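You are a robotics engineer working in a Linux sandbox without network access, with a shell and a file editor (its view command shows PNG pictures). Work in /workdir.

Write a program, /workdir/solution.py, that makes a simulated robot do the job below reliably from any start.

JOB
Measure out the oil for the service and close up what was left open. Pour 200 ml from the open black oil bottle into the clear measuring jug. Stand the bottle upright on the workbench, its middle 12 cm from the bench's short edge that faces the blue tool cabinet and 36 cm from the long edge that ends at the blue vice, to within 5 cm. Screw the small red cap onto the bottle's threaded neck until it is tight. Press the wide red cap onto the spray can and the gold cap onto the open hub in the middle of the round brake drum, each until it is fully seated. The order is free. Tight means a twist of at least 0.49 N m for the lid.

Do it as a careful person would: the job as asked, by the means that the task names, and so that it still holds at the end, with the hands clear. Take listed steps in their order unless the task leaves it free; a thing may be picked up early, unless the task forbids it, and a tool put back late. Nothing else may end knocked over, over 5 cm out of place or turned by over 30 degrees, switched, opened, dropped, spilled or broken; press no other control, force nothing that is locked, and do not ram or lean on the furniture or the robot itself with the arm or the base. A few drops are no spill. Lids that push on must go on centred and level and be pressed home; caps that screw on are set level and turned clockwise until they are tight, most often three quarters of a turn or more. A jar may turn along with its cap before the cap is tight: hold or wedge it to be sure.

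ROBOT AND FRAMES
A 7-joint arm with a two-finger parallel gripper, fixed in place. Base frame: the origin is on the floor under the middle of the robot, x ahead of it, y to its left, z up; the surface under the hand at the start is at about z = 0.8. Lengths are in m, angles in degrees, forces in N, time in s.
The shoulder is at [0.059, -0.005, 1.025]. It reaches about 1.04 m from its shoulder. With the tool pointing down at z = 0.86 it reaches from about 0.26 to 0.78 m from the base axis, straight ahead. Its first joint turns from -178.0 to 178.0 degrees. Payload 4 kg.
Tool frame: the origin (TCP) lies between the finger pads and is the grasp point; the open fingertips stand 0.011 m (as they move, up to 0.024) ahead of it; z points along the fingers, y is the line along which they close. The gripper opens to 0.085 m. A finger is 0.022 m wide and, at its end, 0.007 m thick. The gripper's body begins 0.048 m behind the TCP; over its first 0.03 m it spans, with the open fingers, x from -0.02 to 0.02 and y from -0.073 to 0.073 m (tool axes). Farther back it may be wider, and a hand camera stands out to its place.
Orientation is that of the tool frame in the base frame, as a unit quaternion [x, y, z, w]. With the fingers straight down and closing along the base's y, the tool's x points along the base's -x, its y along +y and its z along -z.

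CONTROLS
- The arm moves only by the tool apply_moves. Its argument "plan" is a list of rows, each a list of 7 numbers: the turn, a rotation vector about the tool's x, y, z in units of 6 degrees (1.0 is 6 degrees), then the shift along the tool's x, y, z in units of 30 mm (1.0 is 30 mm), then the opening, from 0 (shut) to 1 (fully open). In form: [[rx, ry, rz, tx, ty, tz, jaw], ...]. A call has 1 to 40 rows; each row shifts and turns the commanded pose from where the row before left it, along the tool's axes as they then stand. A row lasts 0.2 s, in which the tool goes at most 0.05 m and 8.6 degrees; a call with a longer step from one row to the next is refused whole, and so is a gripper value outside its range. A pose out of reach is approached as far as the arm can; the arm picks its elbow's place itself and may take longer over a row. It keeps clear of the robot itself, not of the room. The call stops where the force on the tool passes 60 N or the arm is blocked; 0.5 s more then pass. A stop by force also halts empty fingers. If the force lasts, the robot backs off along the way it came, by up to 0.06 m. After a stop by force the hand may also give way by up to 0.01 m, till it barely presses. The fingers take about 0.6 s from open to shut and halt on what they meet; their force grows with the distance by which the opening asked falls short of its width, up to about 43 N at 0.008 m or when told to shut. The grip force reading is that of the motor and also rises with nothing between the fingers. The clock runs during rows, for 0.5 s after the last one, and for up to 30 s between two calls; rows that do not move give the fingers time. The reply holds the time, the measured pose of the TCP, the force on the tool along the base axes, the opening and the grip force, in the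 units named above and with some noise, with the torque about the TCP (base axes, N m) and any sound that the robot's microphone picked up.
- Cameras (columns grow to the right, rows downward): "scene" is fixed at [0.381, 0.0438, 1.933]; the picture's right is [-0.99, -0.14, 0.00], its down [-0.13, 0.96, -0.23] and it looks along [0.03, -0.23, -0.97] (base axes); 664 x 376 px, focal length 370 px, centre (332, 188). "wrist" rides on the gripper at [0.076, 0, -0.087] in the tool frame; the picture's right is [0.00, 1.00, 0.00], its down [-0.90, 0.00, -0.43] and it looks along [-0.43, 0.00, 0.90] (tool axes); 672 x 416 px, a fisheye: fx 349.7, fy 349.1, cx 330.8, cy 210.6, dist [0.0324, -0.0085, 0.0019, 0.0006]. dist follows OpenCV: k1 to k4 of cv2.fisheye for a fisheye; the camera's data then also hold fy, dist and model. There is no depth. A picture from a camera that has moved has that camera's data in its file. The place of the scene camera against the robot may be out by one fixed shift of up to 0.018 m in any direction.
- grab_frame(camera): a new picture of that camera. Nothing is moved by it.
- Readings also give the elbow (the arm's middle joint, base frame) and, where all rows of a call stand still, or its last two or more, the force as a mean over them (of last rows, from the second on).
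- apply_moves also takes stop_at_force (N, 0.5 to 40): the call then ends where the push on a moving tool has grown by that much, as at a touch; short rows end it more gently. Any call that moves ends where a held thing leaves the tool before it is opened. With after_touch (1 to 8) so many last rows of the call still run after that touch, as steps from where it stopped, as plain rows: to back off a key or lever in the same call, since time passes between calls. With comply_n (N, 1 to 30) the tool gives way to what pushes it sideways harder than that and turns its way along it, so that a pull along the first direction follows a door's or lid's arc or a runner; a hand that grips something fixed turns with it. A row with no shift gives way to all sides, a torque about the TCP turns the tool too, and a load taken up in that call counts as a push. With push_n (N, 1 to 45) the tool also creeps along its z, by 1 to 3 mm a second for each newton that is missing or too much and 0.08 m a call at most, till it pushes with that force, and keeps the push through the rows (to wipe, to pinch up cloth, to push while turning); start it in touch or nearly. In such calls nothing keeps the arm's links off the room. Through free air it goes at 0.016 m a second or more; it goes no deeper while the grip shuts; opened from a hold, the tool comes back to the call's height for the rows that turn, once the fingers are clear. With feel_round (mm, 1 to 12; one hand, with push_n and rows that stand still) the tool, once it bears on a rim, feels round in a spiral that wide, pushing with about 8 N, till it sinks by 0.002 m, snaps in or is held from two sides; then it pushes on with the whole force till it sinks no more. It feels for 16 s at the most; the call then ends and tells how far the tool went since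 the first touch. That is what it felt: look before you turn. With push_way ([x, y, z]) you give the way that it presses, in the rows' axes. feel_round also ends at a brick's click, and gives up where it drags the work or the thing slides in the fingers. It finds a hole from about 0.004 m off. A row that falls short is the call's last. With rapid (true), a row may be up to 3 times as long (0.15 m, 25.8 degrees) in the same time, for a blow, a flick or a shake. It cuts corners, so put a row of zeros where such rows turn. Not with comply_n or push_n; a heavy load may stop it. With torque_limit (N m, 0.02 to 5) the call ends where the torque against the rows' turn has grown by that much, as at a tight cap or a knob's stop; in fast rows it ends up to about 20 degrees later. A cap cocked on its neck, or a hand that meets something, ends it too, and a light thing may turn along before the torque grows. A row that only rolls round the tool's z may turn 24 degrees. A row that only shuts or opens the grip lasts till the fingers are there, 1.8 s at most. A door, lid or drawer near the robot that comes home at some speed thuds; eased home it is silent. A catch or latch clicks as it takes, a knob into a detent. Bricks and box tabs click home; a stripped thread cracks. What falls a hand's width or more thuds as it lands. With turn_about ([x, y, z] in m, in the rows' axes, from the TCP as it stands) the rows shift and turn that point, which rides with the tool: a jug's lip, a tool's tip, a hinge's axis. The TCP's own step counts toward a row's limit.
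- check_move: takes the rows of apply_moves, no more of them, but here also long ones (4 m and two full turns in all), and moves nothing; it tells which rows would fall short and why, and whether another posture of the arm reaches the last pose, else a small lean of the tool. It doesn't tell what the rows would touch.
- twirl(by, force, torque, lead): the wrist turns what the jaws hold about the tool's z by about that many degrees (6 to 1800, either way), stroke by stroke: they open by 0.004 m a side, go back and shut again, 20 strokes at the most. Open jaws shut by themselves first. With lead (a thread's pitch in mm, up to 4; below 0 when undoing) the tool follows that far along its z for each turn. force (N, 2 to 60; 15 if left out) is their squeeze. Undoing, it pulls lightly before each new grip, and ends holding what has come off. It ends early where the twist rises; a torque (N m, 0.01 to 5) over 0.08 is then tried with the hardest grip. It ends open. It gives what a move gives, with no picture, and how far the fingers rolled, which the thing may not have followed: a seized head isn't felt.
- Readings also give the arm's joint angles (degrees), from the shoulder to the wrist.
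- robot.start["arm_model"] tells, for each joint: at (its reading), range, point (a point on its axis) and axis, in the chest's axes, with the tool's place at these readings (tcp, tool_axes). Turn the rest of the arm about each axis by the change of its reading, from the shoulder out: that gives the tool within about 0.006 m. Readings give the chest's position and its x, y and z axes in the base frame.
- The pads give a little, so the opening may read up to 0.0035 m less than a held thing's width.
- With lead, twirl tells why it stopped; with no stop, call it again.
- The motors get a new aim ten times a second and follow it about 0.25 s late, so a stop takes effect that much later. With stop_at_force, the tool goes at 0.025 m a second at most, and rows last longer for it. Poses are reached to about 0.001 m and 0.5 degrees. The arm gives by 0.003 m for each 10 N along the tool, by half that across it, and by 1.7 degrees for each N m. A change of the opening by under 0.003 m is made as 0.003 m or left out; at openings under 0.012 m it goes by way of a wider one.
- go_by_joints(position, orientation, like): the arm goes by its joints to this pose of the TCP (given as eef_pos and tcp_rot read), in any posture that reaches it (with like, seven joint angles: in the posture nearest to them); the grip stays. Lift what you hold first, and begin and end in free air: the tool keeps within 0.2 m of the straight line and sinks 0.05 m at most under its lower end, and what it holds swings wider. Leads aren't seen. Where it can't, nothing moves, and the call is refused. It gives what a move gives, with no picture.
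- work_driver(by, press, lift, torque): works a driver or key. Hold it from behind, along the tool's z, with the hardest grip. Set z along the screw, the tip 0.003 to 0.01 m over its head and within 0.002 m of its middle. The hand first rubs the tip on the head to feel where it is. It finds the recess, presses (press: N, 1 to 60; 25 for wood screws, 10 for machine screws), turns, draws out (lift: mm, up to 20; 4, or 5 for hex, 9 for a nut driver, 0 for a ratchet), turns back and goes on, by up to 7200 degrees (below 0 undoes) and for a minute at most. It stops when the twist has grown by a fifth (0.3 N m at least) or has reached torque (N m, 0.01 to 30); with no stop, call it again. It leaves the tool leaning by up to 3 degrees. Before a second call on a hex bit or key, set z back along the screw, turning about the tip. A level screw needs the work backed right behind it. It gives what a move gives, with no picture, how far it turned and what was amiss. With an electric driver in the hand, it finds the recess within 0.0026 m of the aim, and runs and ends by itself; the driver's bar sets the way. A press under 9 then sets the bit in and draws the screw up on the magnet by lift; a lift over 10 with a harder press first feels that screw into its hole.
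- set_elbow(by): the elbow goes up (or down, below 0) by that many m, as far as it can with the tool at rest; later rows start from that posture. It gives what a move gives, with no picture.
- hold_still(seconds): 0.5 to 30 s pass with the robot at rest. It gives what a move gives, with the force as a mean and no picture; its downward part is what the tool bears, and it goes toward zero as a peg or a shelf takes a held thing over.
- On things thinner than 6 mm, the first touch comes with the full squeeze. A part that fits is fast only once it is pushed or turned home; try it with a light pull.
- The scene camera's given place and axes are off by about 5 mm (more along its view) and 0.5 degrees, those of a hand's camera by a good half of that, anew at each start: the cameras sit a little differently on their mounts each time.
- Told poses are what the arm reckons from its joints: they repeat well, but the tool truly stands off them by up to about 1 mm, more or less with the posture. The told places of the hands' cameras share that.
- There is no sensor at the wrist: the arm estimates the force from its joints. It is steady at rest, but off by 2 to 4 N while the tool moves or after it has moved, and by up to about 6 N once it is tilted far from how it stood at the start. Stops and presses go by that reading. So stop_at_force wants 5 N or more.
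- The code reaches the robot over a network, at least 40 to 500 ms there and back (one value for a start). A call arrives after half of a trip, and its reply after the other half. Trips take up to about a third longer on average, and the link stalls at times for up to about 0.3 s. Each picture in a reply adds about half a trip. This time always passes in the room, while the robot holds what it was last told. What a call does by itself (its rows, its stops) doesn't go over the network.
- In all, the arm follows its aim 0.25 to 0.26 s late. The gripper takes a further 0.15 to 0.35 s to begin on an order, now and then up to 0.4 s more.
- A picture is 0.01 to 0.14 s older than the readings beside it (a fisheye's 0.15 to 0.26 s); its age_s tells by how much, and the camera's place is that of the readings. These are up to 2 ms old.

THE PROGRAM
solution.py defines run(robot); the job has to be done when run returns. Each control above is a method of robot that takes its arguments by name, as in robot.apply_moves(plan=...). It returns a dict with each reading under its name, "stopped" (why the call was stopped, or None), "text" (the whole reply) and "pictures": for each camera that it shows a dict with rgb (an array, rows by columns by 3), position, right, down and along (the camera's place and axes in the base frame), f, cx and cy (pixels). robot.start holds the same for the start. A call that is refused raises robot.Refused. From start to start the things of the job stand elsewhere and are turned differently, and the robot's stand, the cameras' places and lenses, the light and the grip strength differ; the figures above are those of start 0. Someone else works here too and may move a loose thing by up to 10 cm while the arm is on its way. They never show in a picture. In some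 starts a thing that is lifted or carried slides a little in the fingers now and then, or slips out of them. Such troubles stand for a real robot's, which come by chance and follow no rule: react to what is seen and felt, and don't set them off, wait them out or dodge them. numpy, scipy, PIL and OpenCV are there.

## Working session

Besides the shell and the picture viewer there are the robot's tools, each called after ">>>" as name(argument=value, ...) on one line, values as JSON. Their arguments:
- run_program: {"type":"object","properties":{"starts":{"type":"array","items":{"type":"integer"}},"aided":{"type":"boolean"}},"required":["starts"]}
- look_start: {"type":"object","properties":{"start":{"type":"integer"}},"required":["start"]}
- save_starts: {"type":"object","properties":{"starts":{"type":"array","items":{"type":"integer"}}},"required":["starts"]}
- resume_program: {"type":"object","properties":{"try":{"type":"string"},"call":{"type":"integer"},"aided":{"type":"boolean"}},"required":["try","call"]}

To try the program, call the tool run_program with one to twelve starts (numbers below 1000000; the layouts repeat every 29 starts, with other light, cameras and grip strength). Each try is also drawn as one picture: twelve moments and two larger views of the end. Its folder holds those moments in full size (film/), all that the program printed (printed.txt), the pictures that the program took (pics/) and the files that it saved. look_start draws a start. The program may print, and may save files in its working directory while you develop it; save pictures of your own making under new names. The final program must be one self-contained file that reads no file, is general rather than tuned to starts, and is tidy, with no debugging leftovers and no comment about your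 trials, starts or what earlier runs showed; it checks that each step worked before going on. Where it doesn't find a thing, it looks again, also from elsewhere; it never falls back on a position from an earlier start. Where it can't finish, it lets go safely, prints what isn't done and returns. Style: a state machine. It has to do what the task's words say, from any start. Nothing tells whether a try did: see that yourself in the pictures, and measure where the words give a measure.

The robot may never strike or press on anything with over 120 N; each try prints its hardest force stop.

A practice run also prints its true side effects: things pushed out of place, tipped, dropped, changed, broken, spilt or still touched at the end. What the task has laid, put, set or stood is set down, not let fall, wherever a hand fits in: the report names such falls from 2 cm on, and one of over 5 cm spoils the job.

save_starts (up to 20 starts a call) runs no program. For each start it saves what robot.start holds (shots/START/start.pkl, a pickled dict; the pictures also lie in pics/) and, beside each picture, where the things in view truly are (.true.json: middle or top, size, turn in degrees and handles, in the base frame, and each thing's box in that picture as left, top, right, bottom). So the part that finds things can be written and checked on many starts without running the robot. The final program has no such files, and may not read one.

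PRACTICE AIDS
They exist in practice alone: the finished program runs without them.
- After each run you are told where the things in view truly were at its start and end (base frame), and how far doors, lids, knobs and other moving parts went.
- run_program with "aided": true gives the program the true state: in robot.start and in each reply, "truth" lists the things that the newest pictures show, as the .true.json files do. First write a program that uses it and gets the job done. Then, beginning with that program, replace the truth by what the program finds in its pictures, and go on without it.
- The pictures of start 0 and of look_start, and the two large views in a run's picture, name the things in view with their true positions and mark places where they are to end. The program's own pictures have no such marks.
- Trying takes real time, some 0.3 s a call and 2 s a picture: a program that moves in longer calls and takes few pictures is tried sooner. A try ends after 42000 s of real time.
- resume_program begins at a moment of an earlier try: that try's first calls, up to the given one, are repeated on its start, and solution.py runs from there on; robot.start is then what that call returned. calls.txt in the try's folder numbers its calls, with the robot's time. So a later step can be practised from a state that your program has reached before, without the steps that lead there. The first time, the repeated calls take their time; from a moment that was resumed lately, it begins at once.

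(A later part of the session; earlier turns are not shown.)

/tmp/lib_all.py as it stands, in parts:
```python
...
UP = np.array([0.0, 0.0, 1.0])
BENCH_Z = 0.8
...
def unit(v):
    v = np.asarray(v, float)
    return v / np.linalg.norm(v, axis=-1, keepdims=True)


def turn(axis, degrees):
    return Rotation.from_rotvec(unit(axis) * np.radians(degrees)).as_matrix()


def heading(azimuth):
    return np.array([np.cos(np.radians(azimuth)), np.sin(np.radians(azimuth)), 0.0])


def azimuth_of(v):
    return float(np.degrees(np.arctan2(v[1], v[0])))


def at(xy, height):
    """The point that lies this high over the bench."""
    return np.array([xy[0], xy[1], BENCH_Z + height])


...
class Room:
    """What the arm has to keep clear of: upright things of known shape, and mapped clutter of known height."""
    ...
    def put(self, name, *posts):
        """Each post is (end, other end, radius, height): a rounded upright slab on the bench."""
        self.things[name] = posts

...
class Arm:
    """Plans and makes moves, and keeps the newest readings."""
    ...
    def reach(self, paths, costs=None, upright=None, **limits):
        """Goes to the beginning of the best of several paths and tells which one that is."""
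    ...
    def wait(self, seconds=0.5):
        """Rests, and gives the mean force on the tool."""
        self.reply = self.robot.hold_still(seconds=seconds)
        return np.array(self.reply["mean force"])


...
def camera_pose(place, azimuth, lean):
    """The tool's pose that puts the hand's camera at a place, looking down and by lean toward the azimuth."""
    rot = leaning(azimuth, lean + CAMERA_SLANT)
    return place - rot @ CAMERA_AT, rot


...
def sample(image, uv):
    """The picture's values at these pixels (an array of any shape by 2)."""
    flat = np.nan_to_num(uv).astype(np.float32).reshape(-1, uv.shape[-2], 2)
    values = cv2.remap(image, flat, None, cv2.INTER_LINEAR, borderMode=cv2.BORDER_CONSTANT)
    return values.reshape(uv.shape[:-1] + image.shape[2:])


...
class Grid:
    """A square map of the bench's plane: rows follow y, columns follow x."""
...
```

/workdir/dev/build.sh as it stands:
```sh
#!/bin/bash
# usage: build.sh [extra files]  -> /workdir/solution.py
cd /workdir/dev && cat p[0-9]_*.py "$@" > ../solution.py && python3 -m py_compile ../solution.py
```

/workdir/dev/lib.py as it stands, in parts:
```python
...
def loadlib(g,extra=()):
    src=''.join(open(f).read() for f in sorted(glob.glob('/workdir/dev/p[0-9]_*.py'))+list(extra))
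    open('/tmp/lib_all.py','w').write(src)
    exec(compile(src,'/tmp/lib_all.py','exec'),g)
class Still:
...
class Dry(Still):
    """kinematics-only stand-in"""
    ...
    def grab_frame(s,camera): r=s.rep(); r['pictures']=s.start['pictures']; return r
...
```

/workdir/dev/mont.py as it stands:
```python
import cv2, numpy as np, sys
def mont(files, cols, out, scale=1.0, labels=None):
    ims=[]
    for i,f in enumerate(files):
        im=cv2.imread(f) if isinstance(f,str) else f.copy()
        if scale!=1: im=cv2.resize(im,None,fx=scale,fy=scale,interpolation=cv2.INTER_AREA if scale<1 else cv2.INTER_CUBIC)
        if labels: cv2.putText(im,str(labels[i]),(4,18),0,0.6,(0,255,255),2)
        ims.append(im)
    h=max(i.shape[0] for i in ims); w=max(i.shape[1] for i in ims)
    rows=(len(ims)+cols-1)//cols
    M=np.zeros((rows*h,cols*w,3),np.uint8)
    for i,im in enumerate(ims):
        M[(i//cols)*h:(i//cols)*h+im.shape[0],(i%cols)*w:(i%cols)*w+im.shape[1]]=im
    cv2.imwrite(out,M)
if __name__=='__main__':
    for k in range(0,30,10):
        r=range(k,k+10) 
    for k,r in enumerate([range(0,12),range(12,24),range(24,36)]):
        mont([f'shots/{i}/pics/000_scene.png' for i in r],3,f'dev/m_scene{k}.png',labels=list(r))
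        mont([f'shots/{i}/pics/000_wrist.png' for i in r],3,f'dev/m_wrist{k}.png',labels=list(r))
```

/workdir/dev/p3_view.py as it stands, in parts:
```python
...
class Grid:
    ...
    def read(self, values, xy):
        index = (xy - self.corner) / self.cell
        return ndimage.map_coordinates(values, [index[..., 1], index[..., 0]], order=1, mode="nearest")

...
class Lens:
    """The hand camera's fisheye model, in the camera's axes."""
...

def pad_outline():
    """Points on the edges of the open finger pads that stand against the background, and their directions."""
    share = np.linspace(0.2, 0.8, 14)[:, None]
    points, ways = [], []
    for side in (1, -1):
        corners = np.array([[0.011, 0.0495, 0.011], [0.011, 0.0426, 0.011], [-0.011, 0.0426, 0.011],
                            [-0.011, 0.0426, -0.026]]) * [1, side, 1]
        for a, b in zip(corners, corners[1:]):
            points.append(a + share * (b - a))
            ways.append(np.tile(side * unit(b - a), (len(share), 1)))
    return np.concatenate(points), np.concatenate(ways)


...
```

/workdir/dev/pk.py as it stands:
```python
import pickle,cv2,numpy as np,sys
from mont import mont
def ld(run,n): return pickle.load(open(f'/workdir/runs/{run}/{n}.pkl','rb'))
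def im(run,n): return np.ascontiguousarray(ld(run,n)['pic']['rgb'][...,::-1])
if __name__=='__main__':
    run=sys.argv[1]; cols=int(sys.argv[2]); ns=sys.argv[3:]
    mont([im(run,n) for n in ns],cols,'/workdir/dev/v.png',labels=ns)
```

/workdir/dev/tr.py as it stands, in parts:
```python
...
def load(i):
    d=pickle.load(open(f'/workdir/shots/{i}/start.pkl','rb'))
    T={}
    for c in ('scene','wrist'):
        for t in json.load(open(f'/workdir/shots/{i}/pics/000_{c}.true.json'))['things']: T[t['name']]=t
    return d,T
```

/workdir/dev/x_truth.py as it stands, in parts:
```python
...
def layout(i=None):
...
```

>>> run_program(starts=[33], aided=true)

```text
start 33: the program ran to its end; ended at 80 s after 59 calls; force stops 0; side effects: none; picture: runs/023_start33/film.png
truly, at the start (base frame, m): motor oil bottle middle [0.354, 0.281, 0.911], turned 173.0 degrees; measuring jug middle [0.357, 0.444, 0.872], turned 167.0 degrees; workbench top top [0.55, 0.33, 0.8], turned 180.0 degrees; penetrating oil can middle [0.715, 0.306, 0.881], turned 126.0 degrees; brake drum middle [0.718, -0.076, 0.834], turned 61.0 degrees; vice jaw middle [0.24, -0.1, 0.87], slid to -0.0 (shut 0.0, open 0.08); vice screw bar middle [0.165, -0.1, 0.846], turned to -0.0 degrees (shut 0.0, open 200.0); lid middle [0.43, 0.01, 0.811], turned 180.0 degrees; grease cap middle [0.53, -0.11, 0.815], turned 180.0 degrees; spark plug middle [0.49, 0.12, 0.843], turned -166.0 degrees; wheel nut middle [0.67, -0.09, 0.856], turned 61.0 degrees; mower cylinder head middle [0.49, 0.12, 0.818], turned -166.0 degrees
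truly, at the end (base frame, m): motor oil bottle middle [0.354, 0.281, 0.911], turned 173.0 degrees; measuring jug middle [0.357, 0.444, 0.872], turned 167.0 degrees; workbench top top [0.55, 0.33, 0.8], turned 180.0 degrees; penetrating oil can middle [0.715, 0.306, 0.881], turned 126.0 degrees; brake drum middle [0.718, -0.076, 0.834], turned 61.0 degrees; lid middle [0.73, 0.16, 0.823], turned 180.0 degrees; mower cylinder head middle [0.49, 0.12, 0.818], turned -166.0 degrees; wheel nut middle [0.704, -0.028, 0.856], turned 61.0 degrees; thick extension bar middle [0.822, 0.272, 0.807], turned -168.0 degrees; wheel nut middle [0.67, -0.09, 0.856], turned 61.0 degrees; wheel nut middle [0.766, -0.062, 0.856], turned 61.0 degrees; lid middle [0.43, 0.01, 0.811], turned 180.0 degrees; first side latch middle [0.881, 0.046, 0.835], turned to 55.0 degrees (shut 0.0, open 80.0); steel parts dish middle [0.72, 0.48, 0.821], turned 180.0 degrees; wheel nut middle [0.732, -0.124, 0.856], turned 61.0 degrees; quarter drive deep socket middle [0.948, 0.202, 0.833], turned 0.0 degrees
truly, parts that move: vice jaw slides from 0 (shut) to 80 (open) mm: -0 at the start, -0 to -0 on the way, -0 at the end; vice screw bar turns from 0 (shut) to 200 (open) degrees: -0 at the start, -0 to -0 on the way, -0 at the end; first side latch turns from 0 (shut) to 80 (open) degrees: 55 at the start, 55 to 55 on the way, 55 at the end
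start [-0.15  2.76  0.35] [-0.17  2.74  0.36] [-0.32, -0.05, -0.07] [21.6, 10.1, 2.6, 123.0, 2.1, -23.2, 78.0]
roll -1 [0.24 2.36 0.3 ] [0.26 2.33 0.32] [-0.24, 0.0, -0.02] [21.2, 10.0, 2.4, 122.7, 3.3, -22.6, 77.7]
roll -1 [0.09 1.87 1.2 ] [0.11 1.88 1.21] [-0.27, 0.03, -0.01] [21.0, 10.0, 2.4, 122.9, 4.1, -23.3, 78.1]
roll -2 [-0.96  3.08  1.04] [-1.    3.07  1.07] [-0.39, -0.05, -0.09] [22.0, 9.8, 3.2, 122.8, 3.3, -22.6, 80.6]
roll -2 [-1.41  3.3   1.29] [-1.39  3.32  1.32] [-0.37, 0.01, -0.08] [22.0, 9.8, 3.4, 122.6, 4.4, -22.3, 81.8]
roll -3 [-0.41  3.54  1.5 ] [-0.4   3.54  1.53] [-0.28, 0.14, -0.15] [23.0, 9.8, 4.4, 122.7, 3.9, -22.3, 85.0]
roll 5 [-0.77  3.27  0.68] [-0.77  3.25  0.68] [-0.49, -0.06, -0.02] [21.3, 9.9, 2.9, 122.9, 4.7, -23.0, 79.8]
roll -5 [0.04 2.84 0.29] [0.03 2.85 0.29] [-0.43, -0.08, 0.01] [23.2, 9.9, 4.6, 122.9, 3.7, -22.8, 85.3]
again [-0.89  2.06  0.93] [-0.93  2.06  0.88] [-0.32, 0.06, 0.1] [23.3, 9.8, 4.7, 122.9, 3.8, -22.7, 85.1]
again [-1.85  1.9   0.95] [-1.9   1.93  0.95] [-0.24, 0.0, -0.08] [23.4, 9.9, 4.9, 122.9, 3.8, -22.7, 85.1]
again [-0.2   1.81  0.41] [-0.2   1.78  0.43] [-0.18, -0.16, 0.09] [23.5, 9.8, 5.0, 122.9, 4.0, -22.7, 85.0]
again [-0.84  1.34  0.49] [-0.8   1.35  0.5 ] [-0.3, -0.17, 0.05] [23.7, 9.8, 5.2, 122.9, 4.0, -22.7, 84.9]
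[np.float64(0.42), np.float64(0.38), np.float64(0.35), np.float64(0.36), np.float64(0.36), np.float64(0.4), np.float64(0.46), np.float64(0.44), np.float64(0.41), np.float64(0.39), np.float64(0.37), np.float64(0.41)]
[0.42, 0.4, 0.39, 0.39, 0.37, 0.38]
```

```bash
cd /workdir/dev; python3 - <<'EOF'
from pk import *
ims=[im('007_start4','jug1'),im('007_start4','jug2'),im('007_start4','top0'),im('006_start4','jug1'),im('006_start4','back'),im('006_start4','over')]
mont(ims,2,'v.png')
EOF
```

```text
(no output)
```

View /workdir/dev/v.png

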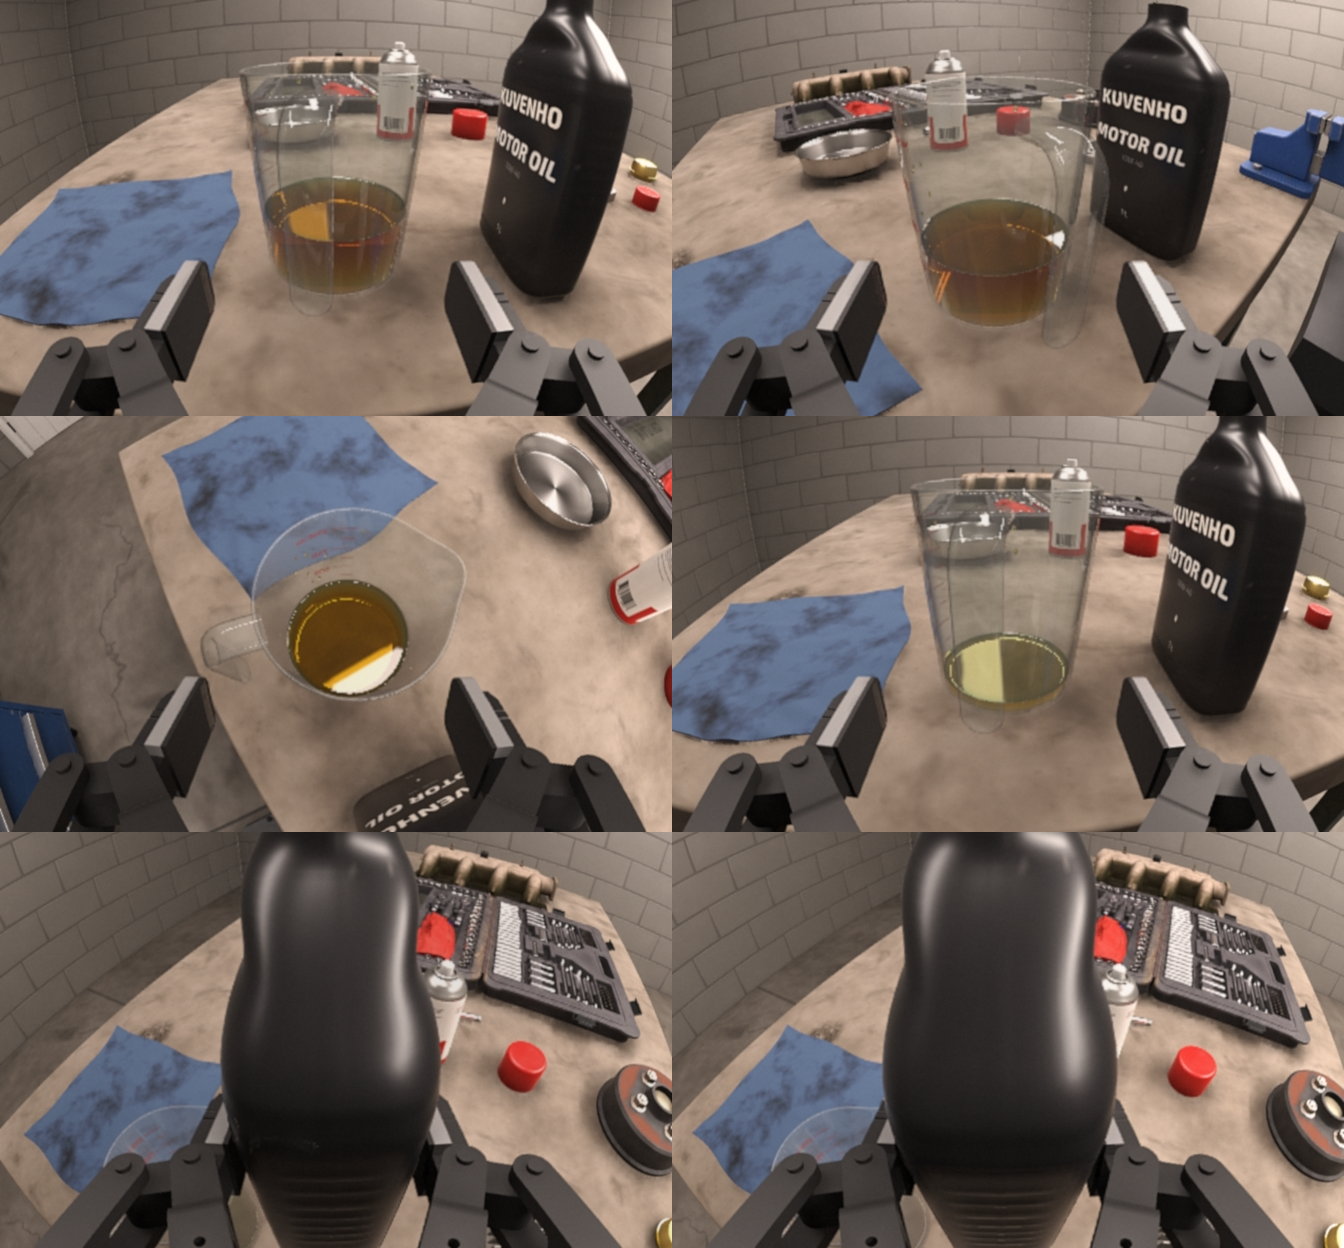

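```bash
cd /workdir/dev
python3 - <<'EOF'
s=open('p3_view.py').read()
s=s[:s.index('def pad_outline')]
s+='''def hand_mask(shape):
    """Where a picture is free of the open fingers."""
    mask = np.ones(shape, np.float32)
    left = np.array([[0, 416], [0, 375], [40, 325], [120, 322], [180, 250], [222, 250], [226, 312], [198, 392],
                     [255, 392], [336, 398], [336, 416]])
    cv2.fillPoly(mask, [left, np.column_stack([664 - left[:, 0], left[:, 1]])], 0)
    mask[-40:, -12:] = 0
    return mask


class View:
    """A picture of the hand's camera, with the camera's pose corrected by the mount's error."""

    def __init__(self, picture, mount=np.zeros(6)):
        self.lens = Lens(picture)
        self.rgb = picture["rgb"].astype(np.float32)
        self.free = hand_mask(self.lens.shape)
        self.told = np.array(picture["position"]), np.array([picture["right"], picture["down"], picture["along"]])
        self.correct(mount)

    def correct(self, mount):
        place, axes = self.told
        self.place = place + mount[:3] @ axes
        self.axes = Rotation.from_rotvec(mount[3:]).as_matrix() @ Rotation.from_matrix(axes).as_matrix()

    def pixel(self, points):
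        return self.lens.pixel((points - self.place) @ self.axes.T)

    def ray(self, pixels):
        return self.lens.ray(pixels) @ self.axes

    def ground(self, pixels, height=0.0):
        rays = self.ray(pixels)
        return self.place + rays * (BENCH_Z + height - self.place[2]) / np.minimum(rays[..., 2:], -1e-3)


def find_mount(views):
    """The error of the camera's mount (shift, turn), from features that several views have in common."""
    sift = cv2.SIFT_create(1200, contrastThreshold=0.008, enable_precise_upscale=True)
    features = []
    for view in views:
        points, codes = sift.detectAndCompute(view.rgb.mean(2).astype(np.uint8), view.free.astype(np.uint8))
        features.append((view.lens.ray([point.pt for point in points]), codes))
    matches = []
    for i, j in zip(*np.triu_indices(len(views), 1)):
        if np.linalg.norm(views[i].place - views[j].place) > 0.04:
            for best, second in cv2.BFMatcher().knnMatch(features[i][1], features[j][1], k=2):
                if best.distance < 0.8 * second.distance:
                    matches.append((i, j, *features[i][0][best.queryIdx], *features[j][0][best.trainIdx]))
    matches = np.array(matches)

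    def misses(mount):
        """By what angle the two rays of each match miss each other, and the height at which they pass."""
        for view in views:
            view.correct(mount)
        places, axes = np.array([view.place for view in views]), np.array([view.axes for view in views])
        i, j = matches[:, :2].astype(int).T
        a, b = np.einsum("nk,nkl->nl", matches[:, 2:5], axes[i]), np.einsum("nk,nkl->nl", matches[:, 5:], axes[j])
        base, normal = places[j] - places[i], np.cross(a, b)
        depth = (np.cross(base, b) * normal).sum(1) / (normal ** 2).sum(1)
        miss = (base * unit(normal)).sum(1) / np.abs(depth)
        return miss, (places[i, 2] + depth * a[:, 2] - BENCH_Z) * np.linalg.norm(normal, axis=1) / np.abs(depth)

    matches = matches[np.abs(misses(np.zeros(6))[0]) < 0.025]
    spread = np.array([0.003] * 3 + [0.005] * 3)
    mount = np.zeros(6)
    for tolerance, flat in ((0.004, 0), (0.0015, 0.012), (0.001, 0.005), (0.001, 0.003)):
        on_bench = np.abs(misses(mount)[1]) < flat

        def errors(x):
            miss, height = misses(x * spread)
            return np.concatenate([miss / tolerance, height[on_bench] / tolerance, x])

        mount = optimize.least_squares(errors, mount / spread, loss="cauchy").x * spread
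    DBG.update(miss=misses(mount)[0], h=misses(mount)[1], on=on_bench)
    return mount
DBG={}
'''
open('p3_view.py','w').write(s)
EOF
cat > t3.py <<'EOF'
from lib import *
loadlib(globals(),['x_truth.py'])
for run in ['008_start0']+['010_start%d'%k for k in (1,2,6,8,15,17,21,23)]:
    i=int(run.split('start')[1]); D=pickle.load(open(f'../runs/{run}/data.pkl','rb'))
    vs=[View(d['pic']) for d in D]+[View(Still(i).start['pictures']['wrist'])]
    t=time.time(); m=find_mount(vs); t=time.time()-t; ms=DBG['miss']
    print(run,np.round(m[:3]*1e3,1),np.round(np.degrees(m[3:]),2),len(ms),DBG['on'].sum(),'med px %.2f'%(np.median(np.abs(ms))*350),'%.1fs'%t)
    for sub in ([0,1,2,3,4],[0,2,3,5],[1,4,3,5]):
        m=find_mount([vs[k] for k in sub]); print('      ',np.round(m[:3]*1e3,1),np.round(np.degrees(m[3:]),2))
EOF
python3 t3.py
```

```text
008_start0 [ 0.7  2.3 -5.9] [0.04 0.09 0.32] 583 244 med px 0.39 0.8s
       [ 1.1  2.4 -5.7] [0.04 0.12 0.31]
       [ 0.8  2.3 -5.6] [0.03 0.11 0.33]
       [ 0.5  2.3 -6.2] [0.04 0.08 0.31]
010_start1 [-1.7  1.8 -3. ] [ 0.09  0.15 -0.05] 658 200 med px 0.42 0.7s
       [-3.3  2.9 -2.2] [ 0.09  0.1  -0.02]
       [-2.2  1.9 -3.7] [0.05 0.11 0.01]
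       [-1.1  2.4 -2.7] [ 0.03  0.19 -0.16]
010_start2 [-1.7  3.6  0.2] [ 0.2  -0.07 -0.04] 486 137 med px 0.49 0.7s
       [-1.5  3.3  0.2] [ 0.21 -0.02 -0.02]
       [-1.8  5.3  0.5] [ 0.05 -0.06 -0.08]
       [-1.6  3.9  0.4] [ 0.18 -0.08 -0.  ]
010_start6 [ 3.5  1.5 -5.8] [-0.19 -0.12  0.12] 557 227 med px 0.45 0.7s
       [ 2.5  2.1 -5.7] [-0.22 -0.16  0.15]
       [ 3.9  0.9 -5.2] [-0.14 -0.1   0.1 ]
       [ 3.6  1.  -5.8] [-0.1  -0.11  0.17]
010_start8 [2.8 0.5 5.6] [0.2  0.01 0.28] 877 267 med px 0.32 0.7s
       [2.9 0.4 5.5] [ 0.18 -0.02  0.26]
       [2.7 0.7 6.1] [ 0.16 -0.01  0.29]
       [2.9 1.4 5.4] [0.11 0.03 0.31]
010_start15 [ 3.8  1.  -4.7] [ 0.07 -0.01 -0.02] 826 360 med px 0.29 0.7s
       [ 4.1  1.  -4.6] [ 0.07  0.01 -0.02]
       [ 3.5  1.3 -4.5] [ 0.05 -0.03 -0.02]
       [ 4.1  1.1 -4.9] [ 0.05  0.01 -0.02]
010_start17 [2.4 1.6 1.1] [-0.03  0.13 -0.06] 869 364 med px 0.38 0.6s
       [2.3 1.1 1. ] [ 0.03  0.15 -0.05]
       [2.4 1.9 1.4] [-0.05  0.13 -0.05]
       [2.4 1.8 1. ] [-0.05  0.13 -0.06]
010_start21 [0.4 0.1 4.7] [ 0.05 -0.12  0.05] 921 389 med px 0.33 0.7s
       [-0.1  0.7  4.9] [ 0.01 -0.1   0.1 ]
       [0.2 0.1 4.7] [ 0.04 -0.13  0.06]
       [0.6 0.1 4.8] [ 0.05 -0.11  0.06]
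010_start23 [ 1.6 -1.2 -6.7] [ 0.02 -0.02  0.11] 1177 625 med px 0.23 0.7s
       [ 0.6 -0.  -6.4] [-0.04 -0.05  0.13]
       [ 1.4 -1.3 -6.7] [ 0.02 -0.03  0.12]
       [ 1.6 -1.5 -6.5] [ 0.05 -0.02  0.1 ]
```

```bash
cd /workdir/dev; cat > sv.py <<'EOF'
from lib import *
from mont import mont
import os
loadlib(globals(),['x_truth.py'])
def survey(run):
    i=int(run.split('start')[1]); D=pickle.load(open(f'/workdir/runs/{run}/data.pkl','rb'))
    vs=[View(d['pic']) for d in D]
    m=find_mount(vs); return i,vs,m
def bgr(a): return np.ascontiguousarray(np.clip(a,0,255).astype(np.uint8)[...,::-1])
EOF
cat > t4.py <<'EOF'
exec(open('sv.py').read())
i,vs,m=survey('010_start6')
T=layout(i); g=Grid(T['B'](0,0.15),0.5,0.0024)
st=np.array([np.where(sample(v.free,v.pixel(g.points(0)))[...,None]>0.99,sample(v.rgb,v.pixel(g.points(0))),np.nan) for v in vs])
import warnings; warnings.simplefilter('ignore')
mont([bgr(v.rgb*(0.6+0.4*v.free[...,None])) for v in vs]+[bgr(np.nan_to_num(np.nanmedian(st,0)))[::-1]],2,'v.png')
EOF
python3 t4.py
```

```text
(no output)
```

View /workdir/dev/v.png

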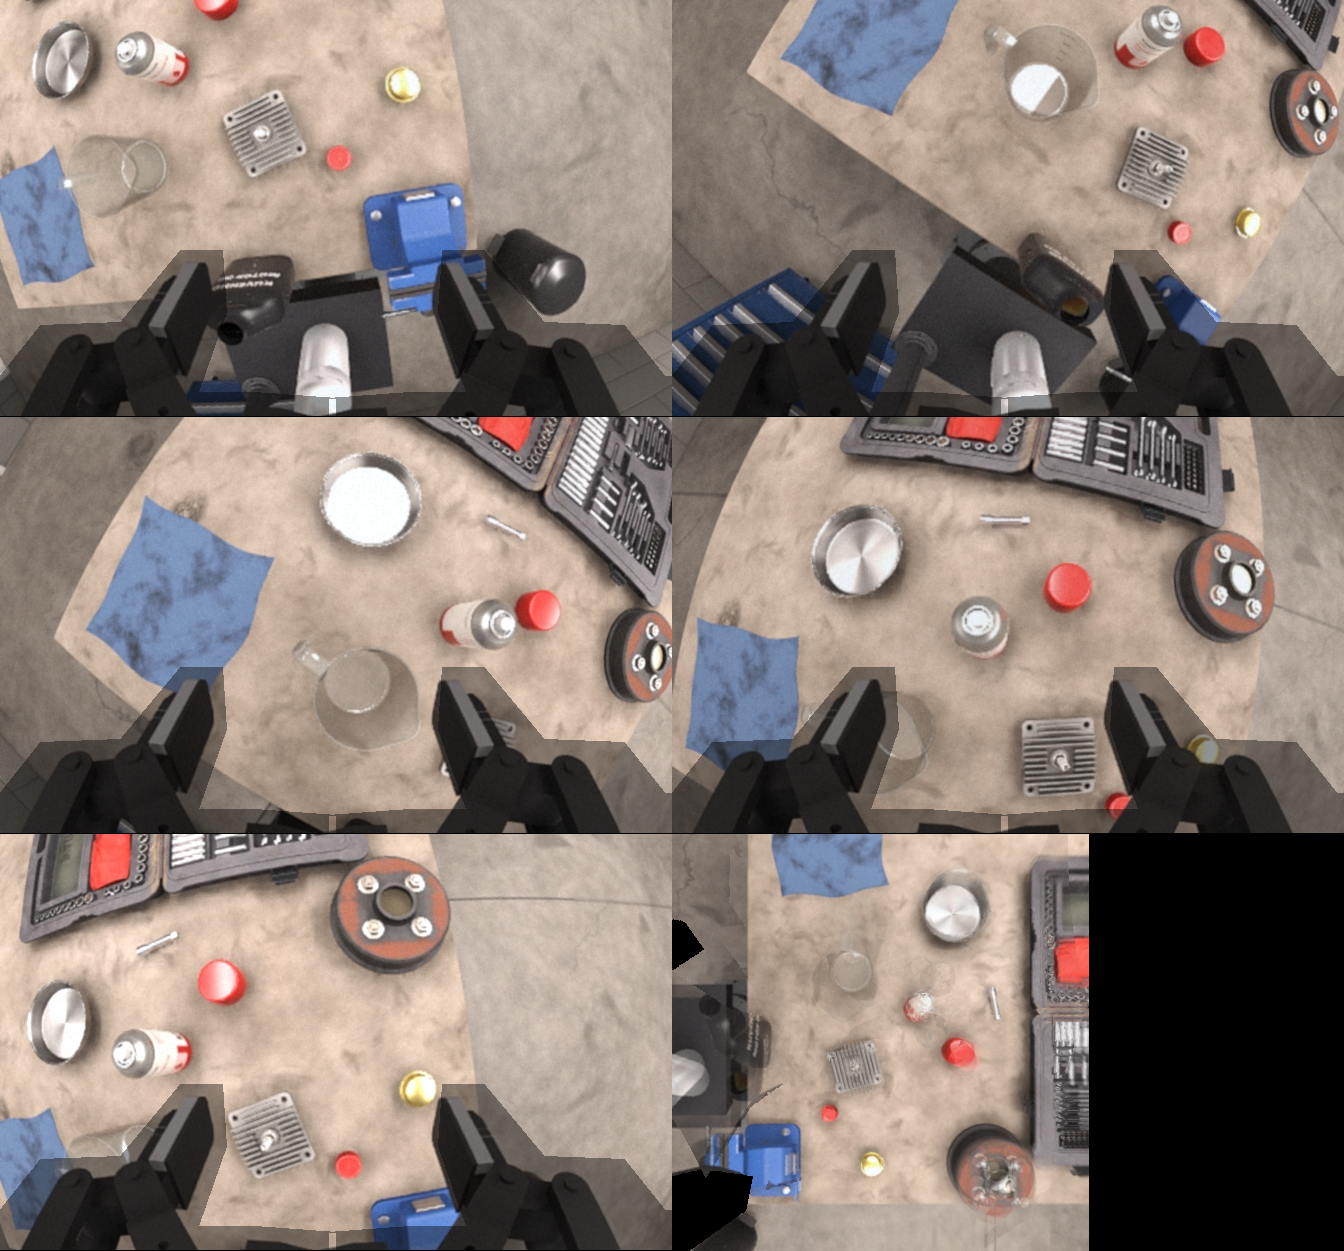

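```bash
cd /workdir/dev; cat > x_survey.py <<'EOF'
def run(robot):
    room=Room(); arm=Arm(robot,room); out=[]; picks=[]
    sc=robot.start['pictures']['scene']; aim=sc['position']+sc['along']*(BENCH_Z-sc['position'][2])/sc['along'][2]
    a0=azimuth_of(aim)
    room.put('all',(aim[:2],aim[:2],2.0,0.225))
    for r,da,h,lean in ((0.43,-22,0.55,-18),(0.43,22,0.55,-18),(0.53,24,0.52,-3),(0.66,15,0.5,4),(0.66,-15,0.5,4),(0.53,-24,0.52,-3)):
        alt=[(dr,dh,dd,roll) for dr in (0,0.06) for dh in (0,-0.07) for dd in (0,0.5) for roll in (0,25,-25)]
        poses=[camera_pose(at((r+dr)*heading(a0+da*(1-dd)),h+dh),a0+da*(1-dd)+roll,lean-dr*90) for dr,dh,dd,roll in alt]
        i=arm.reach([[p] for p in poses],costs=[8*dr-8*dh+2*dd+abs(roll)/50 for dr,dh,dd,roll in alt]); picks.append(int(i))
        arm.wait(0.5); out.append({'pic':robot.grab_frame(camera='wrist')['pictures']['wrist'],'p':arm.p,'R':arm.rot})
    out.append({'pic':robot.start['pictures']['wrist']})
    pickle.dump(out,open('data.pkl','wb'))
    print(round(a0),picks)
EOF
cat > dryall.py <<'EOF'
from lib import *
import os
loadlib(globals(),['x_truth.py',sys.argv[1]])
_l=layout; os.chdir('/tmp')
for i in (map(int,sys.argv[2:]) if sys.argv[2:] else range(29)):
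    layout=lambda k=None:_l(i); T=layout(); print(i,[round(azimuth_of(T[n])) for n in ('bottle','jug','drum','vice')],end=' '); t=time.time()
    try: run(Dry(i,Kinematics))
    except Trouble as e: print('TROUBLE',e)
EOF
time python3 dryall.py x_survey.py
```

```text
0 [2, -12, -57, -85] -28 [0, 0, 0, 0, 0, 0]
1 [-21, -35, -73, -50] -41 [0, 0, 0, 0, 0, 0]
2 [-5, 5, -43, -55] -24 [0, 0, 0, 0, 0, 0]
3 [8, -10, -48, -55] -23 [0, 0, 0, 0, 0, 0]
4 [38, 50, -6, -23] 18 [0, 0, 0, 0, 0, 0]
5 [32, 49, -7, -23] 18 [0, 0, 0, 0, 0, 0]
6 [16, 28, -15, -40] 12 [0, 0, 0, 0, 0, 0]
7 [43, 30, -8, -27] 19 [0, 0, 0, 0, 0, 0]
8 [50, 62, 15, 40] 39 [0, 0, 0, 0, 0, 0]
9 [0, -11, -47, -61] -24 [0, 0, 0, 0, 0, 0]
10 [-7, -25, -54, -76] -31 [0, 0, 0, 0, 0, 0]
11 [61, 69, 30, 4] 40 [0, 0, 0, 0, 0, 0]
12 [40, 24, 1, -16] 15 [0, 0, 0, 0, 0, 0]
13 [14, 20, -12, -33] -3 [0, 0, 0, 0, 0, 0]
14 [-8, -17, -56, -72] -38 [0, 0, 0, 0, 0, 0]
15 [-49, -50, -91, -90] -65 [0, 0, 0, 0, 0, 0]
16 [69, 56, 19, 40] 41 [0, 0, 0, 0, 0, 0]
17 [-26, -39, -71, -50] -45 [0, 0, 0, 0, 0, 0]
18 [25, 9, -19, -50] -6 [0, 0, 0, 0, 0, 0]
19 [40, 15, -14, -41] 11 [0, 0, 0, 0, 0, 0]
20 [63, 52, 19, 40] 38 [0, 0, 0, 0, 0, 0]
21 [-1, -5, -41, -55] -24 [0, 0, 0, 0, 0, 0]
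22 [42, 37, -6, -10] 18 [0, 0, 0, 0, 0, 0]
23 [40, 48, 0, 0] 24 [0, 0, 0, 0, 0, 0]
24 [51, 37, 0, -10] 21 [0, 0, 0, 0, 0, 0]
25 [-33, -43, -80, -74] -59 [0, 0, 0, 0, 0, 0]
26 [53, 67, 29, 4] 54 [0, 18, 12, 0, 0, 0]
27 [4, -10, -44, -45] -23 [0, 0, 0, 0, 0, 0]
28 [54, 35, -4, -10] 27 [0, 0, 0, 0, 0, 0]
real	0m20.862s
user	0m20.355s
sys	0m0.207s
```

```bash
cd /workdir/dev; ./build.sh x_truth.py x_survey.py
```

```text
(no output)
```

>>> run_program(starts=[119,123,127,132,134,141,142,144], aided=true)

```text
start 119: the program ran to its end; ended at 29 s after 18 calls; force stops 0; side effects: none; picture: runs/024_start119/film.png
truly, at the start (base frame, m): motor oil bottle middle [0.517, 0.07, 0.911], turned -143.0 degrees; measuring jug middle [0.668, -0.129, 0.872], turned -125.0 degrees; workbench top top [0.693, -0.156, 0.8], turned 135.0 degrees; penetrating oil can middle [0.762, -0.314, 0.881], turned 103.0 degrees; brake drum middle [0.52, -0.582, 0.834], turned -13.0 degrees; lid middle [0.382, -0.297, 0.811], turned 135.0 degrees; spark plug middle [0.502, -0.262, 0.843], turned 149.0 degrees; vice jaw middle [0.169, -0.24, 0.87], slid to -0.0 (shut 0.0, open 0.08); mower cylinder head middle [0.502, -0.262, 0.818], turned 149.0 degrees; grease cap middle [0.368, -0.453, 0.815], turned 135.0 degrees; vice screw bar middle [0.117, -0.187, 0.846], turned to -0.0 degrees (shut 0.0, open 200.0); wheel nut middle [0.493, -0.54, 0.856], turned -13.0 degrees
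truly, at the end (base frame, m): motor oil bottle middle [0.517, 0.07, 0.911], turned -143.0 degrees; measuring jug middle [0.668, -0.129, 0.872], turned -125.0 degrees; workbench top top [0.693, -0.156, 0.8], turned 135.0 degrees; penetrating oil can middle [0.762, -0.314, 0.881], turned 103.0 degrees; brake drum middle [0.52, -0.582, 0.834], turned -13.0 degrees; spark plug middle [0.502, -0.262, 0.843], turned 149.0 degrees; lid middle [0.382, -0.297, 0.811], turned 135.0 degrees; vice jaw middle [0.169, -0.24, 0.87], slid to -0.0 (shut 0.0, open 0.08); mower cylinder head middle [0.502, -0.262, 0.818], turned 149.0 degrees; grease cap middle [0.368, -0.453, 0.815], turned 135.0 degrees; wheel nut middle [0.493, -0.54, 0.856], turned -13.0 degrees
truly, parts that move: vice jaw slides from 0 (shut) to 80 (open) mm: -0 at the start, -0 to -0 on the way, -0 at the end; vice screw bar turns from 0 (shut) to 200 (open) degrees: -0 at the start, -0 to -0 on the way, -0 at the end
-14 [0, 0, 0, 0, 0, 0]

start 123: the program ran to its end; ended at 29 s after 18 calls; force stops 0; side effects: none; picture: runs/024_start123/film.png
truly, at the start (base frame, m): motor oil bottle middle [0.307, 0.288, 0.911], turned -94.0 degrees; measuring jug middle [0.585, 0.35, 0.872], turned 122.0 degrees; workbench top top [0.6, 0.28, 0.8], turned -180.0 degrees; penetrating oil can middle [0.788, 0.256, 0.881], turned 109.0 degrees; brake drum middle [0.801, -0.109, 0.834], turned 132.0 degrees; vice jaw middle [0.29, -0.15, 0.87], slid to -0.0 (shut 0.0, open 0.08); vice screw bar middle [0.215, -0.15, 0.846], turned to -0.0 degrees (shut 0.0, open 200.0); grease cap middle [0.58, -0.16, 0.815], turned -180.0 degrees; lid middle [0.48, -0.04, 0.811], turned -180.0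 degrees; spark plug middle [0.54, 0.07, 0.843], turned -166.0 degrees
truly, at the end (base frame, m): motor oil bottle middle [0.307, 0.288, 0.911], turned -94.0 degrees; measuring jug middle [0.585, 0.35, 0.872], turned 122.0 degrees; workbench top top [0.6, 0.28, 0.8], turned -180.0 degrees; penetrating oil can middle [0.788, 0.256, 0.881], turned 109.0 degrees; brake drum middle [0.801, -0.109, 0.834], turned 132.0 degrees; lid middle [0.48, -0.04, 0.811], turned -180.0 degrees; spark plug middle [0.54, 0.07, 0.843], turned -166.0 degrees; vice jaw middle [0.29, -0.15, 0.87], slid to -0.0 (shut 0.0, open 0.08); grease cap middle [0.58, -0.16, 0.815], turned -180.0 degrees; mower cylinder head middle [0.54, 0.07, 0.818], turned -166.0 degrees; wheel nut middle [0.751, -0.106, 0.856], turned 132.0 degrees
truly, parts that move: vice jaw slides from 0 (shut) to 80 (open) mm: -0 at the start, -0 to -0 on the way, -0 at the end; vice screw bar turns from 0 (shut) to 200 (open) degrees: -0 at the start, -0 to -0 on the way, -0 at the end
17 [0, 0, 0, 0, 0, 0]

start 127: the program ran to its end; ended at 30 s after 21 calls; force stops 0; side effects: none; picture: runs/024_start127/film.png
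truly, at the start (base frame, m): motor oil bottle middle [0.201, 0.365, 0.911], turned -137.0 degrees; measuring jug middle [0.234, 0.559, 0.872], turned -38.0 degrees; workbench top top [0.297, 0.552, 0.8], turned -135.0 degrees; penetrating oil can middle [0.521, 0.457, 0.881], turned 127.0 degrees; brake drum middle [0.756, 0.445, 0.834], turned 126.0 degrees; lid middle [0.438, 0.24, 0.811], turned -135.0 degrees; spark plug middle [0.403, 0.361, 0.843], turned -121.0 degrees; vice jaw middle [0.382, 0.028, 0.87], slid to -0.0 (shut 0.0, open 0.08); mower cylinder head middle [0.403, 0.361, 0.818], turned -121.0 degrees; grease cap middle [0.594, 0.226, 0.815], turned -135.0 degrees; vice screw bar middle [0.329, -0.025, 0.846], turned to -0.0 degrees (shut 0.0, open 200.0)
truly, at the end (base frame, m): motor oil bottle middle [0.201, 0.365, 0.911], turned -137.0 degrees; measuring jug middle [0.234, 0.559, 0.872], turned -38.0 degrees; workbench top top [0.297, 0.552, 0.8], turned -135.0 degrees; penetrating oil can middle [0.521, 0.457, 0.881], turned 127.0 degrees; brake drum middle [0.756, 0.445, 0.834], turned 126.0 degrees; vice jaw middle [0.382, 0.028, 0.87], slid to -0.0 (shut 0.0, open 0.08); lid middle [0.438, 0.24, 0.811], turned -135.0 degrees; grease cap middle [0.594, 0.226, 0.815], turned -135.0 degrees; spark plug middle [0.403, 0.361, 0.843], turned -121.0 degrees; vice screw bar middle [0.329, -0.025, 0.846], turned to -0.0 degrees (shut 0.0, open 200.0); mower cylinder head middle [0.403, 0.361, 0.818], turned -121.0 degrees
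truly, parts that move: vice jaw slides from 0 (shut) to 80 (open) mm: -0 at the start, -0 to -0 on the way, -0 at the end; vice screw bar turns from 0 (shut) to 200 (open) degrees: -0 at the start, -0 to -0 on the way, -0 at the end
45 [0, 7, 0, 0, 0, 0]

start 132: the program ran to its end; ended at 33 s after 21 calls; force stops 0; side effects: none; picture: runs/024_start132/film.png
truly, at the start (base frame, m): motor oil bottle middle [0.273, 0.718, 0.911], turned -91.0 degrees; measuring jug middle [0.426, 0.62, 0.872], turned -98.0 degrees; workbench top top [0.55, 0.63, 0.8], turned 180.0 degrees; penetrating oil can middle [0.624, 0.527, 0.881], turned 9.0 degrees; brake drum middle [0.757, 0.264, 0.834], turned 71.0 degrees; vice jaw middle [0.24, 0.2, 0.87], slid to -0.0 (shut 0.0, open 0.08)
truly, at the end (base frame, m): motor oil bottle middle [0.273, 0.718, 0.911], turned -91.0 degrees; measuring jug middle [0.426, 0.62, 0.872], turned -98.0 degrees; workbench top top [0.55, 0.63, 0.8], turned 180.0 degrees; penetrating oil can middle [0.624, 0.527, 0.881], turned 9.0 degrees; brake drum middle [0.757, 0.264, 0.834], turned 71.0 degrees; grease cap middle [0.53, 0.19, 0.815], turned 180.0 degrees; vice jaw middle [0.24, 0.2, 0.87], slid to -0.0 (shut 0.0, open 0.08); lid middle [0.43, 0.31, 0.811], turned 180.0 degrees; wheel nut middle [0.712, 0.241, 0.856], turned 71.0 degrees
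truly, parts that move: vice jaw slides from 0 (shut) to 80 (open) mm: -0 at the start, -0 to -0 on the way, -0 at the end; vice screw bar turns from 0 (shut) to 200 (open) degrees: -0 at the start, -0 to -0 on the way, -0 at the end
44 [0, 1, 0, 0, 0, 0]

start 134: the program ran to its end; ended at 34 s after 19 calls; force stops 0; side effects: none; picture: runs/024_start134/film.png
truly, at the start (base frame, m): motor oil bottle middle [0.303, 0.14, 0.911], turned 86.0 degrees; measuring jug middle [0.515, 0.093, 0.872], turned 83.0 degrees; workbench top top [0.6, 0.08, 0.8], turned -180.0 degrees; penetrating oil can middle [0.79, 0.079, 0.881], turned 30.0 degrees; brake drum middle [0.749, -0.262, 0.834], turned -111.0 degrees; spark plug middle [0.54, -0.13, 0.843], turned -166.0 degrees; mower cylinder head middle [0.54, -0.13, 0.818], turned -166.0 degrees; lid middle [0.48, -0.24, 0.811], turned -180.0 degrees
truly, at the end (base frame, m): motor oil bottle middle [0.303, 0.14, 0.911], turned 86.0 degrees; measuring jug middle [0.515, 0.093, 0.872], turned 83.0 degrees; workbench top top [0.6, 0.08, 0.8], turned -180.0 degrees; penetrating oil can middle [0.79, 0.079, 0.881], turned 30.0 degrees; brake drum middle [0.749, -0.262, 0.834], turned -111.0 degrees; vice jaw middle [0.29, -0.35, 0.87], slid to -0.0 (shut 0.0, open 0.08); lid middle [0.48, -0.24, 0.811], turned -180.0 degrees; spark plug middle [0.54, -0.13, 0.843], turned -166.0 degrees; mower cylinder head middle [0.54, -0.13, 0.818], turned -166.0 degrees; grease cap middle [0.58, -0.36, 0.815], turned -180.0 degrees; vice screw bar middle [0.215, -0.35, 0.846], turned to -0.0 degrees (shut 0.0, open 200.0); wheel nut middle [0.703, -0.282, 0.856], turned -111.0 degrees
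truly, parts that move: vice jaw slides from 0 (shut) to 80 (open) mm: -0 at the start, -0 to -0 on the way, -0 at the end; vice screw bar turns from 0 (shut) to 200 (open) degrees: -0 at the start, -0 to -0 on the way, -0 at the end
-3 [0, 0, 0, 0, 0, 0]

start 141: the program ran to its end; ended at 30 s after 18 calls; force stops 0; side effects: none; picture: runs/024_start141/film.png
truly, at the start (base frame, m): motor oil bottle middle [0.589, -0.389, 0.911], turned 3.0 degrees; measuring jug middle [0.571, -0.516, 0.872], turned 9.0 degrees; workbench top top [0.53, -0.65, 0.8], turned 90.0 degrees; penetrating oil can middle [0.467, -0.731, 0.881], turned 91.0 degrees; brake drum middle [0.145, -0.824, 0.834], turned 1.0 degrees; vice jaw middle [0.1, -0.34, 0.87], slid to -0.0 (shut 0.0, open 0.08); vice screw bar middle [0.1, -0.265, 0.846], turned to -0.0 degrees (shut 0.0, open 200.0); lid middle [0.21, -0.53, 0.811], turned 90.0 degrees; grease cap middle [0.09, -0.63, 0.815], turned 90.0 degrees; spark plug middle [0.32, -0.59, 0.843], turned 104.0 degrees
truly, at the end (base frame, m): motor oil bottle middle [0.589, -0.389, 0.911], turned 3.0 degrees; measuring jug middle [0.571, -0.516, 0.872], turned 9.0 degrees; workbench top top [0.53, -0.65, 0.8], turned 90.0 degrees; penetrating oil can middle [0.467, -0.731, 0.881], turned 91.0 degrees; brake drum middle [0.145, -0.824, 0.834], turned 1.0 degrees; vice jaw middle [0.1, -0.34, 0.87], slid to -0.0 (shut 0.0, open 0.08); lid middle [0.21, -0.53, 0.811], turned 90.0 degrees; grease cap middle [0.09, -0.63, 0.815], turned 90.0 degrees; vice screw bar middle [0.1, -0.265, 0.846], turned to -0.0 degrees (shut 0.0, open 200.0); spark plug middle [0.32, -0.59, 0.843], turned 104.0 degrees
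truly, parts that move: vice jaw slides from 0 (shut) to 80 (open) mm: -0 at the start, -0 to -0 on the way, -0 at the end; vice screw bar turns from 0 (shut) to 200 (open) degrees: -0 at the start, -0 to -0 on the way, -0 at the end
-54 [0, 0, 0, 0, 0, 0]

start 142: the program ran to its end; ended at 27 s after 22 calls; force stops 0; side effects: none; picture: runs/024_start142/film.png
truly, at the start (base frame, m): motor oil bottle middle [0.353, 0.463, 0.911], turned 47.0 degrees; measuring jug middle [0.223, 0.559, 0.872], turned 122.0 degrees; workbench top top [0.297, 0.552, 0.8], turned -135.0 degrees; penetrating oil can middle [0.402, 0.677, 0.881], turned 57.0 degrees; brake drum middle [0.731, 0.413, 0.834], turned -117.0 degrees
truly, at the end (base frame, m): motor oil bottle middle [0.353, 0.463, 0.911], turned 47.0 degrees; measuring jug middle [0.223, 0.559, 0.872], turned 122.0 degrees; workbench top top [0.297, 0.552, 0.8], turned -135.0 degrees; penetrating oil can middle [0.402, 0.677, 0.881], turned 57.0 degrees; brake drum middle [0.731, 0.413, 0.834], turned -117.0 degrees; vice jaw middle [0.382, 0.028, 0.87], slid to -0.0 (shut 0.0, open 0.08); lid middle [0.438, 0.24, 0.811], turned -135.0 degrees; grease cap middle [0.594, 0.226, 0.815], turned -135.0 degrees; vice screw bar middle [0.329, -0.025, 0.846], turned to -0.0 degrees (shut 0.0, open 200.0); spark plug middle [0.403, 0.361, 0.843], turned -121.0 degrees
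truly, parts that move: vice jaw slides from 0 (shut) to 80 (open) mm: -0 at the start, -0 to -0 on the way, -0 at the end; vice screw bar turns from 0 (shut) to 200 (open) degrees: -0 at the start, -0 to -0 on the way, -0 at the end
41 [0, 1, 0, 0, 0, 0]

start 144: the program ran to its end; ended at 27 s after 18 calls; force stops 0; side effects: none; picture: runs/024_start144/film.png
truly, at the start (base frame, m): motor oil bottle middle [0.329, 0.45, 0.911], turned 95.0 degrees; measuring jug middle [0.571, 0.418, 0.872], turned 146.0 degrees; workbench top top [0.6, 0.38, 0.8], turned 180.0 degrees; penetrating oil can middle [0.781, 0.327, 0.881], turned 176.0 degrees; brake drum middle [0.829, -0.057, 0.834], turned -17.0 degrees; spark plug middle [0.54, 0.17, 0.843], turned -166.0 degrees; mower cylinder head middle [0.54, 0.17, 0.818], turned -166.0 degrees; lid middle [0.48, 0.06, 0.811], turned 180.0 degrees; vice jaw middle [0.29, -0.05, 0.87], slid to -0.0 (shut 0.0, open 0.08)
truly, at the end (base frame, m): motor oil bottle middle [0.329, 0.45, 0.911], turned 95.0 degrees; measuring jug middle [0.571, 0.418, 0.872], turned 146.0 degrees; workbench top top [0.6, 0.38, 0.8], turned 180.0 degrees; penetrating oil can middle [0.781, 0.327, 0.881], turned 176.0 degrees; brake drum middle [0.829, -0.057, 0.834], turned -17.0 degrees; vice jaw middle [0.29, -0.05, 0.87], slid to -0.0 (shut 0.0, open 0.08); lid middle [0.48, 0.06, 0.811], turned 180.0 degrees; grease cap middle [0.58, -0.06, 0.815], turned 180.0 degrees; spark plug middle [0.54, 0.17, 0.843], turned -166.0 degrees; mower cylinder head middle [0.54, 0.17, 0.818], turned -166.0 degrees
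truly, parts that move: vice jaw slides from 0 (shut) to 80 (open) mm: -0 at the start, -0 to -0 on the way, -0 at the end; vice screw bar turns from 0 (shut) to 200 (open) degrees: -0 at the start, -0 to -0 on the way, -0 at the end
23 [0, 0, 0, 0, 0, 0]
```

```bash
cd /workdir/dev; cat >> sv.py <<'EOF'
RUNS=['008_start0']+['010_start%d'%k for k in (1,2,6,8,15,17,21,23)]+['024_start%d'%k for k in (119,123,127,132,134,141,142,144)]
_old=survey
def survey(run):
    f=f'/tmp/mount_{run}.npy'; i=int(run.split('start')[1]); D=pickle.load(open(f'/workdir/runs/{run}/data.pkl','rb'))
    vs=[View(d['pic']) for d in D]
    if not os.path.exists(f): np.save(f,find_mount(vs))
    m=np.load(f); [v.correct(m) for v in vs]
    return i,vs,m
EOF
cat > t4.py <<'EOF'
exec(open('sv.py').read())
import warnings; warnings.simplefilter('ignore')
ims=[]
for run in RUNS[9:]+RUNS[:4]:
    i,vs,m=survey(run); T=layout(i); g=Grid((0,0.15),0.48,0.003)
    P=g.points(0); P[...,:2]=P[...,:2]@turn(UP,T['yaw'])[:2,:2].T+T['B'](0,0)
    st=np.array([np.where(sample(v.free,v.pixel(P))[...,None]>0.99,sample(v.rgb,v.pixel(P)),np.nan) for v in vs])
    M=np.nanmedian(st,0); ims.append(bgr(np.nan_to_num(M))[::-1].copy())
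    print(run,[np.round(np.nanmedian(s[100:260,100:250].reshape(-1,3),0)).astype(int).tolist() for s in st])
mont(ims,4,'v.png',labels=RUNS[9:]+RUNS[:4])
EOF
python3 t4.py
```

```text
024_start119 [[204, 178, 165], [225, 197, 182], [214, 189, 174], [214, 188, 173], [216, 188, 174], [229, 201, 186], [221, 194, 179]]
024_start123 [[207, 180, 169], [222, 193, 180], [215, 188, 175], [221, 192, 179], [233, 202, 189], [240, 209, 196], [244, 212, 200]]
024_start127 [[217, 189, 173], [214, 187, 169], [213, 187, 170], [220, 191, 174], [218, 189, 172], [197, 171, 156], [223, 194, 177]]
024_start132 [[206, 184, 182], [212, 190, 186], [181, 162, 158], [200, 179, 175], [210, 187, 183], [217, 193, 190], [207, 185, 183]]
024_start134 [[217, 183, 164], [182, 154, 137], [193, 164, 146], [192, 161, 142], [191, 160, 142], [205, 172, 154], [218, 185, 164]]
024_start141 [[193, 160, 144], [204, 171, 151], [195, 162, 143], [195, 163, 144], [198, 165, 146], [207, 172, 153], [202, 167, 149]]
024_start142 [[215, 189, 185], [215, 189, 182], [205, 180, 172], [206, 179, 172], [211, 184, 177], [217, 190, 185], [225, 198, 190]]
024_start144 [[191, 176, 178], [209, 192, 194], [197, 182, 183], [191, 176, 177], [210, 193, 195], [200, 184, 186], [206, 190, 191]]
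008_start0 [[219, 187, 174], [217, 185, 172], [203, 173, 160], [204, 174, 161], [201, 172, 160]]
010_start1 [[178, 144, 129], [174, 142, 126], [189, 155, 137], [198, 162, 143], [188, 153, 136]]
010_start2 [[213, 184, 166], [202, 175, 156], [208, 180, 160], [211, 183, 163], [224, 193, 174]]
010_start6 [[199, 176, 159], [188, 166, 150], [196, 173, 156], [178, 156, 141], [209, 184, 166]]
```

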